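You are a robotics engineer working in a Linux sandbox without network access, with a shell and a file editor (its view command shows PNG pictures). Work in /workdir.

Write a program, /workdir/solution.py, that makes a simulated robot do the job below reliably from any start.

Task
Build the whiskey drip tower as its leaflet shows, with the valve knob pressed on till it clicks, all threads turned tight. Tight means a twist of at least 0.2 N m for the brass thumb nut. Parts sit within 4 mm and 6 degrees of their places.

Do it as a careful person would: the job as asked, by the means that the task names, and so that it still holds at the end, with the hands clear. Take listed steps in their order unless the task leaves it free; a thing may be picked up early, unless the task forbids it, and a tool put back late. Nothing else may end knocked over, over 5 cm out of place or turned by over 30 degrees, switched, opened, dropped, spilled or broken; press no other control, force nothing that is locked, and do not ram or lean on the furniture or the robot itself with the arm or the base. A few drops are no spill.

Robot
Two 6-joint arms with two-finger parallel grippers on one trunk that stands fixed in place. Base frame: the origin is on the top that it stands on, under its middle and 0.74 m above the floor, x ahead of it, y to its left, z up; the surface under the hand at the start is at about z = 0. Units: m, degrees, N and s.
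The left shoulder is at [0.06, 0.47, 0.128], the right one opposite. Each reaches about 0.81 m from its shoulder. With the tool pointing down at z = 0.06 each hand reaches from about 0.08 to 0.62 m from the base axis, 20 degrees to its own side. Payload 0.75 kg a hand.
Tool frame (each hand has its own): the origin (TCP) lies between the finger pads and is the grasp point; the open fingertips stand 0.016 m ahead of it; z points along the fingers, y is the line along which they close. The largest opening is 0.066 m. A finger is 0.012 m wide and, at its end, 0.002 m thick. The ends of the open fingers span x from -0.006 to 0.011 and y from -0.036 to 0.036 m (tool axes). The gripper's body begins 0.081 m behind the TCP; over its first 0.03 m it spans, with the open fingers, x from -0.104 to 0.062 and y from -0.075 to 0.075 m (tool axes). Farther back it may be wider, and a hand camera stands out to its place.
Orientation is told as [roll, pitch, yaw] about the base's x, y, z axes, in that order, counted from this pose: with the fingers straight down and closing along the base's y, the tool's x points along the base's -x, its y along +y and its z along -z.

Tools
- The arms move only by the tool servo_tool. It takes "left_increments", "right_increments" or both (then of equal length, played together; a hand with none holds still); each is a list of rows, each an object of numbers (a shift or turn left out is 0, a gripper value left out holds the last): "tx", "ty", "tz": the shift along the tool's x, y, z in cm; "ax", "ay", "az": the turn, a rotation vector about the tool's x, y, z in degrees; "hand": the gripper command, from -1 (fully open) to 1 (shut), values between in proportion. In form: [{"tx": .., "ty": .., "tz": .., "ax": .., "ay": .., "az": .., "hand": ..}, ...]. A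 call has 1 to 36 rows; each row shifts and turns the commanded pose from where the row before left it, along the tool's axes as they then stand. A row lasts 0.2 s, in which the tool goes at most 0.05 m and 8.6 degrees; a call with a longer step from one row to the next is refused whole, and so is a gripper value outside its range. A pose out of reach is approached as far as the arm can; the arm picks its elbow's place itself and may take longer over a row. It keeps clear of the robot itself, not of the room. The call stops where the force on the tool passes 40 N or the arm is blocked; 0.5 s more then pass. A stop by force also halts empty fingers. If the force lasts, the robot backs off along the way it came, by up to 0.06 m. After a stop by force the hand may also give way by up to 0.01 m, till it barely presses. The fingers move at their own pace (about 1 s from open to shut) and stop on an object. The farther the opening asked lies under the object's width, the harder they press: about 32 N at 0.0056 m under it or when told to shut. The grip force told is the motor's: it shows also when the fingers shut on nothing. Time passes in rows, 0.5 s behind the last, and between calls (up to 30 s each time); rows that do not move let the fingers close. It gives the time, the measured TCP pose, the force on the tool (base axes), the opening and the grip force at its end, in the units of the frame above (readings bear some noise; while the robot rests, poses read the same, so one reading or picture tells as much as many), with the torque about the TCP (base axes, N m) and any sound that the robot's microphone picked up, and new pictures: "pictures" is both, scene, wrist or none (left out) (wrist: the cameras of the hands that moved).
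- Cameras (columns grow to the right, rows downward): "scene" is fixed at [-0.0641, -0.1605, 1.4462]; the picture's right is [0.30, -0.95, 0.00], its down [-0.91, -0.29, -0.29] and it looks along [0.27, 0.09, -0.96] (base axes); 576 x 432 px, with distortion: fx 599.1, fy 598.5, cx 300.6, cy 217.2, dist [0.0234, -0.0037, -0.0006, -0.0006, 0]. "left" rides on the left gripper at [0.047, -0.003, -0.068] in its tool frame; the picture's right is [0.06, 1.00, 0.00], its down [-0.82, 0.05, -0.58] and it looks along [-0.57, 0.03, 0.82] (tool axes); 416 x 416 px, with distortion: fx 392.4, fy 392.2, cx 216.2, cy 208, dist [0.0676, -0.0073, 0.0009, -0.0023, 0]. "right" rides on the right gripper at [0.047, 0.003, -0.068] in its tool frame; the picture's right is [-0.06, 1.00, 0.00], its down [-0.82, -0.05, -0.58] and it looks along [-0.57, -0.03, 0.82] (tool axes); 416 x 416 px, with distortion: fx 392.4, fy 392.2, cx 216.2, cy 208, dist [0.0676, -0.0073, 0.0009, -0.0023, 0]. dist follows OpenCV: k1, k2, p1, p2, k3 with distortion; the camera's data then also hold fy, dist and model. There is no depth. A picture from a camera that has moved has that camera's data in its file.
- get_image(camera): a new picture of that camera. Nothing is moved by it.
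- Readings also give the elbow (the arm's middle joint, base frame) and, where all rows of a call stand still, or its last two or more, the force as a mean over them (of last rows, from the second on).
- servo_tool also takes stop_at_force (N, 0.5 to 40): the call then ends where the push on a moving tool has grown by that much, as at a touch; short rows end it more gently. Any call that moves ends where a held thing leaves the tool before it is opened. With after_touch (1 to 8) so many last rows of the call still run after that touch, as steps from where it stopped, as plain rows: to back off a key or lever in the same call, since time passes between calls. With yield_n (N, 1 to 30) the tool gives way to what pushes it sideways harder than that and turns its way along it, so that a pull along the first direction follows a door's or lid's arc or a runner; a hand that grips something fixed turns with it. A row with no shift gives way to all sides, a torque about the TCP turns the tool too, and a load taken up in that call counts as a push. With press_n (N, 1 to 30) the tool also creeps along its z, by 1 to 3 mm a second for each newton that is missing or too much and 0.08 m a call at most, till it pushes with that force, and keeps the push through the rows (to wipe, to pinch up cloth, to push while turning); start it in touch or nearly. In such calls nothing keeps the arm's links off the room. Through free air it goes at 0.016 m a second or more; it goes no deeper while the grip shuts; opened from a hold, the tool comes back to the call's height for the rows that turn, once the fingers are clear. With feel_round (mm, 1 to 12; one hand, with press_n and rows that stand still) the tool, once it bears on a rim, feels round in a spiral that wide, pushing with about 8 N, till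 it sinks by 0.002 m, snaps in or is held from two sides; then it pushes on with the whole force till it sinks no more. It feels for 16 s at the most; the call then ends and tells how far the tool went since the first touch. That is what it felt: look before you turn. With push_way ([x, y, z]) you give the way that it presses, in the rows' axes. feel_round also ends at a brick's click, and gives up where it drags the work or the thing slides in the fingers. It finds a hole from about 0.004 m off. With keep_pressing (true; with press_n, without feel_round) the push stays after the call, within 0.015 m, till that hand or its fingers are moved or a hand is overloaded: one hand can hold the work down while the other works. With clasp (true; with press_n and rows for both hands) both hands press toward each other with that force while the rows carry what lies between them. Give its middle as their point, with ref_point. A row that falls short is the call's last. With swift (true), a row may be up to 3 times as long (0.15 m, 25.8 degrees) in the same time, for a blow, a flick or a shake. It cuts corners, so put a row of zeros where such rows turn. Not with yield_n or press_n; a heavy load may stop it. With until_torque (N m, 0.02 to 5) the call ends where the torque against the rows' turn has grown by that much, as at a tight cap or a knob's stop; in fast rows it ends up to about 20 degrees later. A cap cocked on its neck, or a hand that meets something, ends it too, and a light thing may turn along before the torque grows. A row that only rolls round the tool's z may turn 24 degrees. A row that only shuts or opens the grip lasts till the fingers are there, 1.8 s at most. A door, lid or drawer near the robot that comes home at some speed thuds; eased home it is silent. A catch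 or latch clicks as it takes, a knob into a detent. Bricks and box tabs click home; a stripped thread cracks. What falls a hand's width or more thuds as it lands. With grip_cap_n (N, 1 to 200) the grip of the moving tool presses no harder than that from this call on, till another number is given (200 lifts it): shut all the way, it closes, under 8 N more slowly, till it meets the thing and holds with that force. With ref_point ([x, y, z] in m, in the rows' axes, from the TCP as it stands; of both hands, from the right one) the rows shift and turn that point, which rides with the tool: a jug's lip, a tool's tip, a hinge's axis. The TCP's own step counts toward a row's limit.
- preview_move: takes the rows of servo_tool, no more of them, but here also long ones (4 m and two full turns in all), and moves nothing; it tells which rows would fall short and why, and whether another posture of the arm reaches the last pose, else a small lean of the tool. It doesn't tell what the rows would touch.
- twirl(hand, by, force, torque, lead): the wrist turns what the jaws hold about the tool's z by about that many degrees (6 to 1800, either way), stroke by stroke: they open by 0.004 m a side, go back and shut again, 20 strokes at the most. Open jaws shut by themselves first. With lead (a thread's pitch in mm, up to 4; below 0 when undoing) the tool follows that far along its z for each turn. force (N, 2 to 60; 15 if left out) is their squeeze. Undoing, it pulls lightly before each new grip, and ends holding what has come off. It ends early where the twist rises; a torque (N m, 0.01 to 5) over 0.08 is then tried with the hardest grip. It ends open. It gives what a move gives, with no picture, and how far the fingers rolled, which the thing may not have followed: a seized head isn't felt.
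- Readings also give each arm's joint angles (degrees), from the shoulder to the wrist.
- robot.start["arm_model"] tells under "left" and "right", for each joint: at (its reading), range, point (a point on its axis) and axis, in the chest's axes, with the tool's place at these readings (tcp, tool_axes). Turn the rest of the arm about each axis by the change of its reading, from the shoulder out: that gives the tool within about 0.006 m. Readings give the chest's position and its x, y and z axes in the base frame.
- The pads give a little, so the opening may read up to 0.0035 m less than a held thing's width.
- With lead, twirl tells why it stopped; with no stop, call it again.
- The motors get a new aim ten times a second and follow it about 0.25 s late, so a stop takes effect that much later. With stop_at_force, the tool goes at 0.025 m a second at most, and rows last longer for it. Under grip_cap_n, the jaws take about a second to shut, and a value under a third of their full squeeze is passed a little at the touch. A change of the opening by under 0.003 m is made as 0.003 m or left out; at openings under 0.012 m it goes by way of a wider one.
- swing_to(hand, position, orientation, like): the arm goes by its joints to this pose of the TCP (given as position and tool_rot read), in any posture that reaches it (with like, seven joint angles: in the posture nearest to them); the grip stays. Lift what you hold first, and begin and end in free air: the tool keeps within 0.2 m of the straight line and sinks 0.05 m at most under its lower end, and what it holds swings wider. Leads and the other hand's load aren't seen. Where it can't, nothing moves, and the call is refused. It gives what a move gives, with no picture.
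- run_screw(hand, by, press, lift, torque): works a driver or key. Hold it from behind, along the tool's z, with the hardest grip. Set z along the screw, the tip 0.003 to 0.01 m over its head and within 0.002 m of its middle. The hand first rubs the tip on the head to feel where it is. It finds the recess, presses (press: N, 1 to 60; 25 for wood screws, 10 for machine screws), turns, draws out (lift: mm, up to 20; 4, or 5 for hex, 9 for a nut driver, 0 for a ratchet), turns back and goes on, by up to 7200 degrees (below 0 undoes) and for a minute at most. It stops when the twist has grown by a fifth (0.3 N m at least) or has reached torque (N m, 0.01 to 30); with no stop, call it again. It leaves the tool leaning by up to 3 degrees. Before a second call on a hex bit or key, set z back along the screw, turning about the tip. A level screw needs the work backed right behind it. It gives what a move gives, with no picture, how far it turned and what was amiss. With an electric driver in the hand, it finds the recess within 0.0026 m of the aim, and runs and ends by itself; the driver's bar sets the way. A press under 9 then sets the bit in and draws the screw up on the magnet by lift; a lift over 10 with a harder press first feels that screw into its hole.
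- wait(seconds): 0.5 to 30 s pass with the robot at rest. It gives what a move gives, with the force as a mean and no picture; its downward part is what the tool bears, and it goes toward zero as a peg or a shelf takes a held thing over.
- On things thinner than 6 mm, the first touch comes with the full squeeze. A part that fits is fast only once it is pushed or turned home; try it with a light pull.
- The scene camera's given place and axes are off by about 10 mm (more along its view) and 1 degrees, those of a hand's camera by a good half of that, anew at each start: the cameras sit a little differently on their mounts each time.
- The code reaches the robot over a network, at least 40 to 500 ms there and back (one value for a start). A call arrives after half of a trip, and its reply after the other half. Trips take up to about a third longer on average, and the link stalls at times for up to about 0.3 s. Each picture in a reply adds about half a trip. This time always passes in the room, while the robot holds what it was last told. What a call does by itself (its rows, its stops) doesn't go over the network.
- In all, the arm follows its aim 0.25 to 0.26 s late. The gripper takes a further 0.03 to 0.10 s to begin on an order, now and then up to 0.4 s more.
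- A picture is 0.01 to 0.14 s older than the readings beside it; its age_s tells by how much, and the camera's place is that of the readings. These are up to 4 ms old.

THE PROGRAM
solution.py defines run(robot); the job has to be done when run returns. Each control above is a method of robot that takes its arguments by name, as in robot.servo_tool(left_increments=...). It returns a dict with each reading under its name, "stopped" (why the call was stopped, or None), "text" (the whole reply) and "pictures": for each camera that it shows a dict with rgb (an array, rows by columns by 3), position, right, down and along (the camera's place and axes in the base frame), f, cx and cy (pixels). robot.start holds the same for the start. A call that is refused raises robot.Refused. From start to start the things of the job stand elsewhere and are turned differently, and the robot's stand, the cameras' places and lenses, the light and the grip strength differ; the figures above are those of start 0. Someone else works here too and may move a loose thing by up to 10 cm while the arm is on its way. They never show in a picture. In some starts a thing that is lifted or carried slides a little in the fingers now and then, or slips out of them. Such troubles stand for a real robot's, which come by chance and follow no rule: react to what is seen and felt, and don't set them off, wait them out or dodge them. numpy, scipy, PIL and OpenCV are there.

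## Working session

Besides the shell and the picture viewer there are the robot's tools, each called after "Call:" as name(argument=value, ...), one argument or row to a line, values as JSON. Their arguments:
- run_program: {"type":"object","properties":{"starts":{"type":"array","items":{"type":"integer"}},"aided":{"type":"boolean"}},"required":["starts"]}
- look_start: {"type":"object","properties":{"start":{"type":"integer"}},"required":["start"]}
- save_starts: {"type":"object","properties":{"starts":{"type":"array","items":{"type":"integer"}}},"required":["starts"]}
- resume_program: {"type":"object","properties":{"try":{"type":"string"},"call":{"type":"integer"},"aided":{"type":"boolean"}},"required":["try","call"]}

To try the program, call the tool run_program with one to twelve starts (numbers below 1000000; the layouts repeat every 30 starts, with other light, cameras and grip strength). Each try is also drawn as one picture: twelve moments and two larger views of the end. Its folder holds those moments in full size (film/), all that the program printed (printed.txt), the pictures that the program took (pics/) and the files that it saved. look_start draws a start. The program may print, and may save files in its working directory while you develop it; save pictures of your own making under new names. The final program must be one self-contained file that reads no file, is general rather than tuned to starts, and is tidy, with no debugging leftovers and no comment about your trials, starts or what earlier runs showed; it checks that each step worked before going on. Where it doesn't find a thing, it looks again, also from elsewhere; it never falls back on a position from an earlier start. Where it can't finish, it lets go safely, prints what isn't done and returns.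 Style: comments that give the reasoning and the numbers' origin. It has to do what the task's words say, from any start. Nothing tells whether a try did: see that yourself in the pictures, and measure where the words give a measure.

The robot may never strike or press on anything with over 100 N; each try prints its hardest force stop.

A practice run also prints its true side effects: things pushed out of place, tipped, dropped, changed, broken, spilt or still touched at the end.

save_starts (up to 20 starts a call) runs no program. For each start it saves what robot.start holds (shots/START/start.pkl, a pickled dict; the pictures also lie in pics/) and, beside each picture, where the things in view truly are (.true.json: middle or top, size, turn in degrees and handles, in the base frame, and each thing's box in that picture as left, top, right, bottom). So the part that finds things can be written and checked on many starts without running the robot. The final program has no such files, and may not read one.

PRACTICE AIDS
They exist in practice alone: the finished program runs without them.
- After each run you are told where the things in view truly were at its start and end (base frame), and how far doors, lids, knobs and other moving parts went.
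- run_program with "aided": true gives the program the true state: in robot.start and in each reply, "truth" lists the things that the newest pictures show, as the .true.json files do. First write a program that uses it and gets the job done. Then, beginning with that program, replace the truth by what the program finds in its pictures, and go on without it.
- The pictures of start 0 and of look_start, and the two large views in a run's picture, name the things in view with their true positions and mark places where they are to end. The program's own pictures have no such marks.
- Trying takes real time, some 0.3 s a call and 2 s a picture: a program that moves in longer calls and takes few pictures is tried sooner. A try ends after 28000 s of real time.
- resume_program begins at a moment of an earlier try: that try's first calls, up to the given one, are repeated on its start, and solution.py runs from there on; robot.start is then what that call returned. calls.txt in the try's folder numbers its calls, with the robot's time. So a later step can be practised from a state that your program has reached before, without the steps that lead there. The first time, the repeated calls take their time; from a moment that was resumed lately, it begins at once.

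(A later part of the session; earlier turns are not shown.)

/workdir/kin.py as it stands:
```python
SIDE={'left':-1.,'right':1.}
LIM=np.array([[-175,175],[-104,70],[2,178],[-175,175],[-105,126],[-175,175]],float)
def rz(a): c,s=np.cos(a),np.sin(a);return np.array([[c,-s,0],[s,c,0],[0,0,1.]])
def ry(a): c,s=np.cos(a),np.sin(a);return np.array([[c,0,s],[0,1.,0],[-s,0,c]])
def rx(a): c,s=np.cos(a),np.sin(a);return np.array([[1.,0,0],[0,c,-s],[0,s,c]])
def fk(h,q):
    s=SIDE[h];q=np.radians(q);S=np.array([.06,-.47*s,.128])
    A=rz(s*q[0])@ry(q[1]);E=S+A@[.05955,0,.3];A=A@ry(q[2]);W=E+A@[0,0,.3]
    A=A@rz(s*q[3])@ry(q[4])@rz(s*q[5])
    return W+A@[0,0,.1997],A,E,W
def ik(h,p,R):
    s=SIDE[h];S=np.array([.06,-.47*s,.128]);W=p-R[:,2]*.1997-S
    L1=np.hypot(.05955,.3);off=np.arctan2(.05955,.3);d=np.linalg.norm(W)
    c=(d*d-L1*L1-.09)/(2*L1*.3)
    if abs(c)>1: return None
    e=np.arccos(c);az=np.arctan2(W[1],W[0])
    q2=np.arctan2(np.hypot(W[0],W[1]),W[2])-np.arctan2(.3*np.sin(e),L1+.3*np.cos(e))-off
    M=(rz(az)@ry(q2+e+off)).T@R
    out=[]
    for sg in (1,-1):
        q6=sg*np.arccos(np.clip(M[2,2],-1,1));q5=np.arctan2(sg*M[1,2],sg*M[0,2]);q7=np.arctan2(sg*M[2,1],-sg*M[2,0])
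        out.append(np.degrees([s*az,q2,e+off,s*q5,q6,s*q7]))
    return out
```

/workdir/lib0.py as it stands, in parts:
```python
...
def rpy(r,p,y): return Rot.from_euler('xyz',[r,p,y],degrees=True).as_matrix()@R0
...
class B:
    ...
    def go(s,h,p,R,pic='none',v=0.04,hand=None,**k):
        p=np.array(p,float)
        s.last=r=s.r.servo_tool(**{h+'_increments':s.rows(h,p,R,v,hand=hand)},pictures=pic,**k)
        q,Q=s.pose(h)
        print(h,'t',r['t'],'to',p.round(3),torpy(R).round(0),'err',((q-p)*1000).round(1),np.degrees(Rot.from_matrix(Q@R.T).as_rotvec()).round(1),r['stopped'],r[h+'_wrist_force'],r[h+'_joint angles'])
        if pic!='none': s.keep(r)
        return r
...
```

View /workdir/v/a.png

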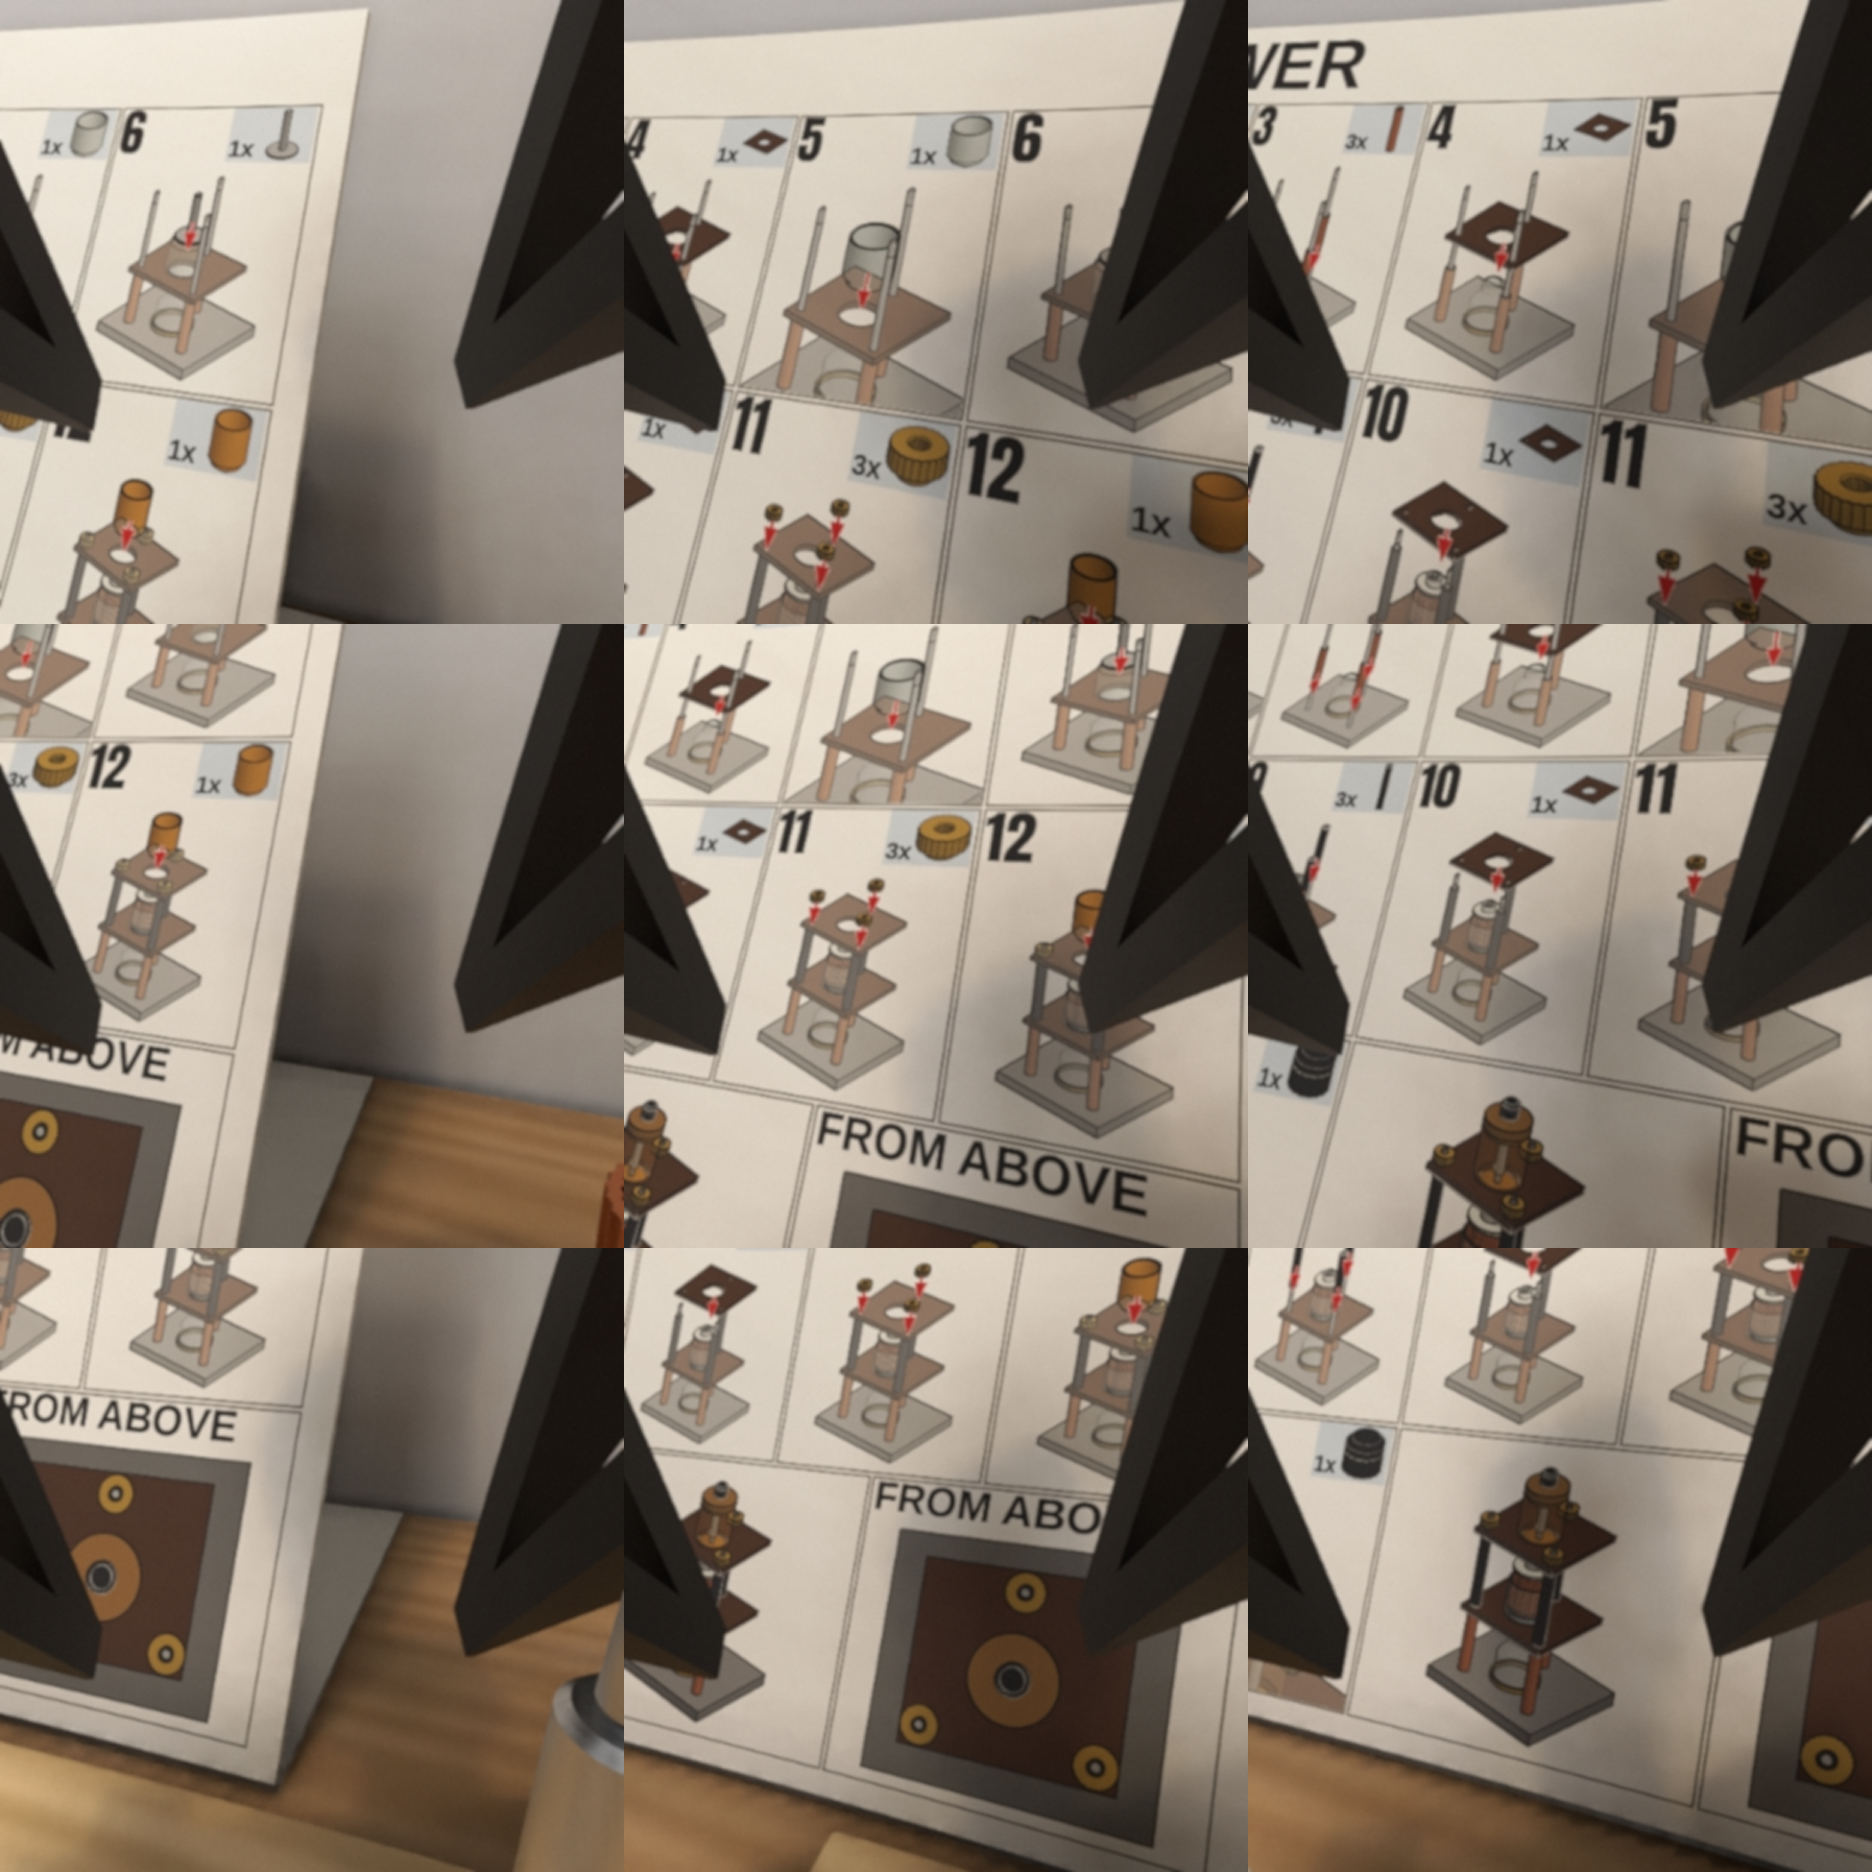

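View /workdir/v/b.png

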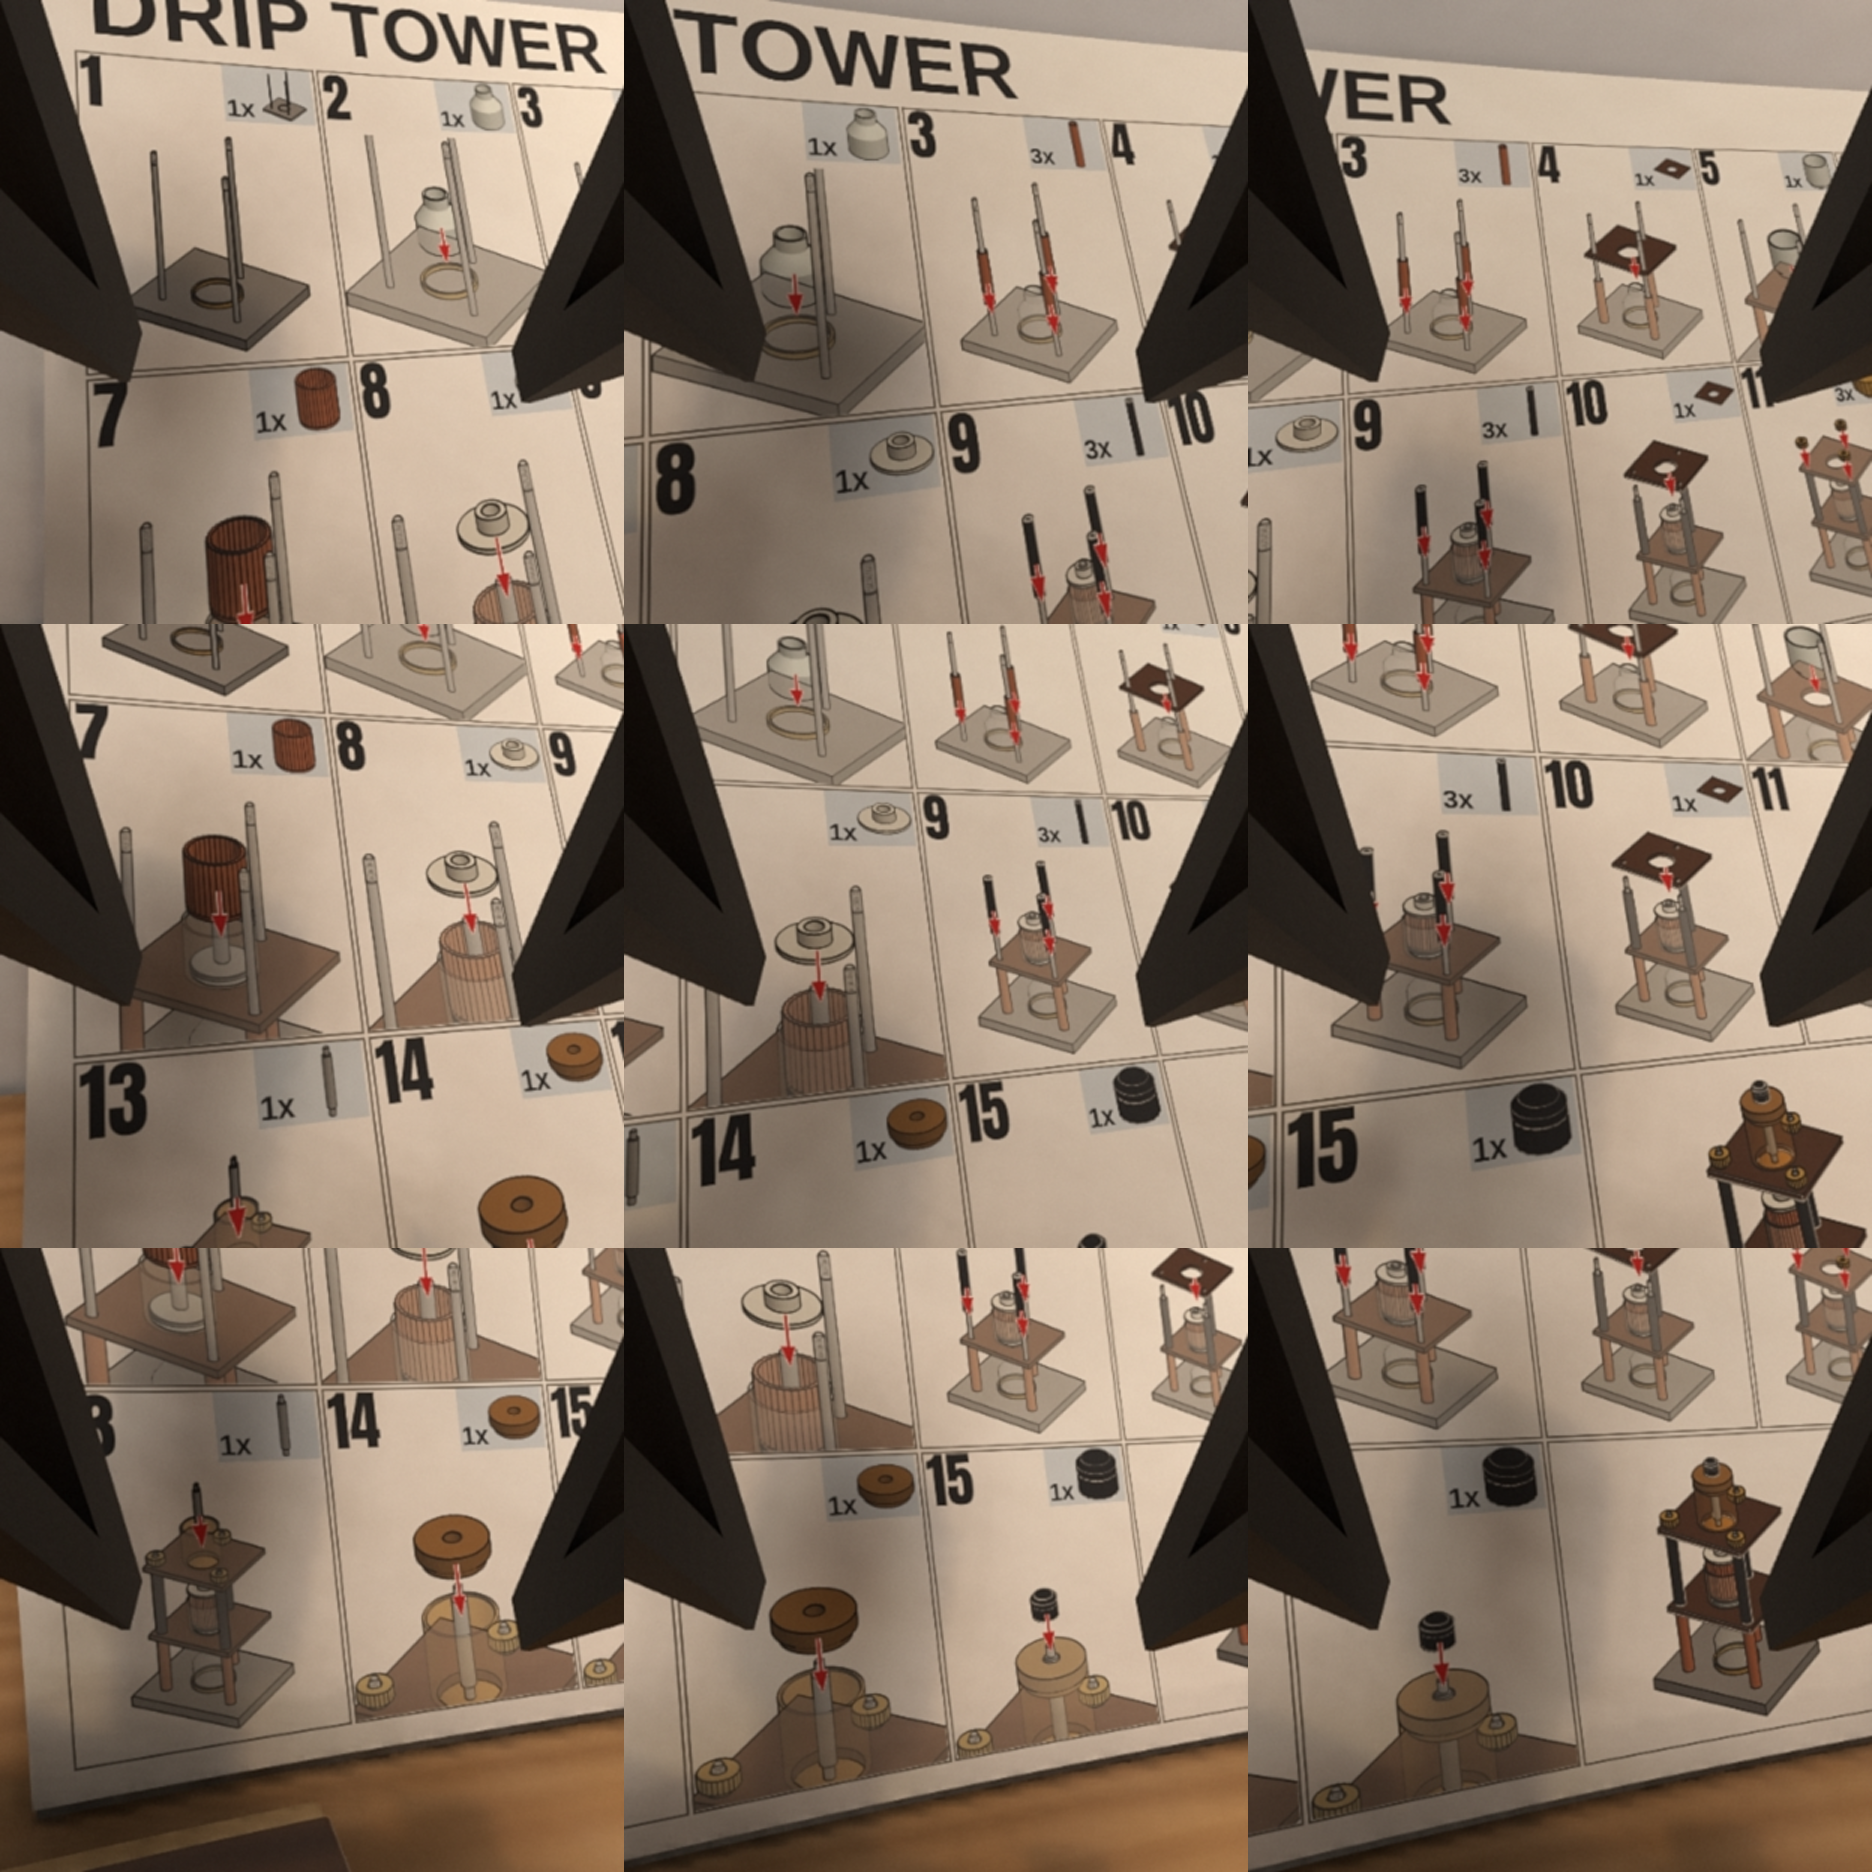

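```bash
cd /workdir; cat > e2.py <<'E'
def run(robot):
    b=B(robot);h='left'
    t0=time.time()
    def show(r,tag):
        b.last=r
        print(tag,r['t'],r[h+'_position'],r[h+'_tool_rot'],r[h+'_wrist_force'],r[h+'_moment'],r[h+'_joint angles'],r['stopped'])
    b.go('left',[.33,.2,.32],rpy(0,0,0))
    b.go('right',[.3,-.3,.32],rpy(0,0,0))
    b.go('left',[.35,.15,.2],rpy(0,0,0))
    for i in range(3): show(robot.wait(seconds=2),'wait')
    for ax in ('tz','tx','ty'):
        for sg in (1,-1,1):
            for i in range(8): show(robot.servo_tool(left_increments=[{ax:.2*sg}]),ax+str(sg))
    for ax in ('az','ay','ax'):
        for sg in (1,-1):
            for i in range(4): show(robot.servo_tool(left_increments=[{ax:.5*sg}]),ax+str(sg))
    for i in range(3): show(robot.servo_tool(left_increments=[{}]*3),'still')
    print(b.last['text'])
    print('real',time.time()-t0);t0=time.time()
    r=robot.wait(seconds=30);show(r,'wait');print(r['text'])
    print('real',time.time()-t0);t0=time.time()
    r=robot.get_image(camera='left');print(r['text'],list(r))
    print('real',time.time()-t0);t0=time.time()
    r=robot.preview_move(left_increments=[{'tz':-5},{'tz':-30}]);print(r['text'],list(r))
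    for v in (0.5,0,-.5,1,-1):
        r=robot.servo_tool(left_increments=[{'hand':v}]);print(v,r['t'],r['left_grip_width'],r['left_grip_force'])
E
cat lib0.py kin.py e2.py > solution.py
```

```text
(no output)
```

Call:
run_program(
  starts=[9],
)

```text
start 9: the program ran to its end; ended at 124 s after 113 calls; force stops 0; side effects: none; picture: runs/006_start9/film.png
truly, at the start (base frame, m): tower foot middle [0.225, 0.007, 0.125], turned 2.0 degrees; catch flask middle [0.242, -0.35, 0.042], turned -155.0 degrees; short copper spacer middle [0.275, 0.175, 0.052], turned -90.0 degrees; long black spacer middle [0.325, 0.2, 0.062], turned -90.0 degrees; short copper spacer middle [0.275, 0.225, 0.052], turned -90.0 degrees; long black spacer middle [0.325, 0.25, 0.062], turned -90.0 degrees; short copper spacer middle [0.275, 0.275, 0.052], turned -90.0 degrees; long black spacer middle [0.325, 0.3, 0.062], turned -90.0 degrees; walnut tower deck middle [0.458, 0.366, 0.024], turned -90.0 degrees; walnut tower deck middle [0.458, 0.214, 0.024], turned -90.0 degrees; clear spice jar middle [0.449, -0.05, 0.035], turned 14.0 degrees; stem filter middle [0.44, -0.215, 0.047], turned -132.0 degrees; spice basket middle [0.612, -0.325, 0.028], turned -1.0 degrees; amber whiskey tank middle [0.276, -0.205, 0.049], turned -3.0 degrees; valve rod middle [0.49, -0.27, 0.057], turned -90.0 degrees; tank lid middle [0.453, -0.431, 0.015], turned 54.0 degrees
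truly, at the end (base frame, m): tower foot middle [0.225, 0.007, 0.125], turned 2.0 degrees; catch flask middle [0.242, -0.35, 0.042], turned -155.0 degrees; short copper spacer middle [0.275, 0.175, 0.052], turned -90.0 degrees; long black spacer middle [0.325, 0.2, 0.062], turned -90.0 degrees; short copper spacer middle [0.275, 0.225, 0.052], turned -90.0 degrees; long black spacer middle [0.325, 0.25, 0.062], turned -90.0 degrees; short copper spacer middle [0.275, 0.275, 0.052], turned -90.0 degrees; long black spacer middle [0.325, 0.3, 0.062], turned -90.0 degrees; walnut tower deck middle [0.458, 0.366, 0.024], turned -90.0 degrees; walnut tower deck middle [0.458, 0.214, 0.024], turned -90.0 degrees; clear spice jar middle [0.449, -0.05, 0.035], turned 14.0 degrees; stem filter middle [0.44, -0.215, 0.047], turned -132.0 degrees; spice basket middle [0.612, -0.325, 0.028], turned -1.0 degrees; amber whiskey tank middle [0.276, -0.205, 0.049], turned -3.0 degrees; valve rod middle [0.49, -0.27, 0.057], turned -90.0 degrees; tank lid middle [0.453, -0.431, 0.015], turned 54.0 degrees
 -0.06] [48.0, 9.5, 0.0, 86.3, 0.5, 84.1, 47.7] None
still 85.4 [0.3316, 0.1662, 0.1839] [-0.4, 0.2, -0.1] [-3.1, 2.8, -2.9] [-0.1, -0.03, 0.02] [48.0, 9.5, 0.0, 86.3, 0.5, 84.1, 47.7] None
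still 86.5 [0.3316, 0.1662, 0.1839] [-0.4, 0.2, -0.1] [-2.4, 3.2, -1.5] [-0.14, -0.01, -0.01] [48.0, 9.5, 0.0, 86.3, 0.5, 84.1, 47.7] None
t: 86.5
left_position: [0.3316, 0.1662, 0.1839]
left_tool_rot: [-0.4, 0.2, -0.1]
left_wrist_force: [-2.4, 3.2, -1.5]
left_mean force: [-2.38, 2.9, -2.36]
left_moment: [-0.14, -0.01, -0.01]
left_grip_width: 0.0659
left_grip_force: 0.1
left_joint angles: [48.0, 9.5, 0.0, 86.3, 0.5, 84.1, 47.7]
left_elbow: [0.1328, 0.3891, 0.4141]
right_position: [0.3025, -0.2991, 0.3175]
right_tool_rot: [-0.3, 0.2, 0.1]
right_wrist_force: [2.0, 1.9, 0.3]
right_mean force: [2.45, 1.38, 0.91]
right_moment: [0.05, -0.08, -0.03]
right_grip_width: 0.0659
right_grip_force: 0.0
right_joint angles: [35.2, -9.4, 0.0, 83.3, -0.1, 106.5, 35.1]
right_elbow: [0.0679, -0.4639, 0.4339]
left joints allow a turn about the tool's z of: [220.0, -120.0]
chest position: [0.0, -0.0002, 0.128]
chest axes: [[1.0, 0.0, 0.0], [0.0, 1.0, 0.0], [0.0, 0.0, 1.0]]
real 49.57940864562988
wait 117.1 [0.3317, 0.1662, 0.184] [-0.5, 0.2, -0.1] [-2.9, 2.8, -2.8] [-0.11, -0.04, 0.0] [48.0, 9.5, 0.0, 86.2, 0.5, 84.1, 47.7] None
t: 117.1
left_position: [0.3317, 0.1662, 0.184]
left_tool_rot: [-0.5, 0.2, -0.1]
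left_wrist_force: [-2.9, 2.8, -2.8]
left_mean force: [-2.42, 2.78, -2.14]
left_moment: [-0.11, -0.04, 0.0]
left_grip_width: 0.0659
left_grip_force: 0.1
left_joint angles: [48.0, 9.5, 0.0, 86.2, 0.5, 84.1, 47.7]
left_elbow: [0.1328, 0.3891, 0.4141]
right_position: [0.3025, -0.2991, 0.3175]
right_tool_rot: [-0.3, 0.2, 0.1]
right_wrist_force: [1.6, 2.1, 0.3]
right_mean force: [2.23, 1.44, 0.67]
right_moment: [0.04, -0.1, 0.03]
right_grip_width: 0.0659
right_grip_force: 0.1
right_joint angles: [35.2, -9.4, 0.0, 83.3, -0.1, 106.5, 35.1]
right_elbow: [0.0679, -0.4639, 0.4339]
chest position: [0.0, -0.0002, 0.128]
chest axes: [[1.0, 0.0, 0.0], [0.0, 1.0, 0.0], [0.0, 0.0, 1.0]]
real 13.796200037002563
taken ['stopped', 'text', 'taken', 'pictures']
real 0.4760415554046631
left hand would fall short: row 2 (row 2: joint 5 at its end (1 is at the shoulder); short by 0.171 m and 0.0 degrees; no clear posture reaches the last pose from here) ['stopped', 'text', 'left hand would fall short', 'pictures']
0.5 118.6 0.0162 0.1
0 119.7 0.0331 0.1
-0.5 120.7 0.0493 0.1
1 122.0 0.0 26.1
-1 124.0 0.0659 0.1
```

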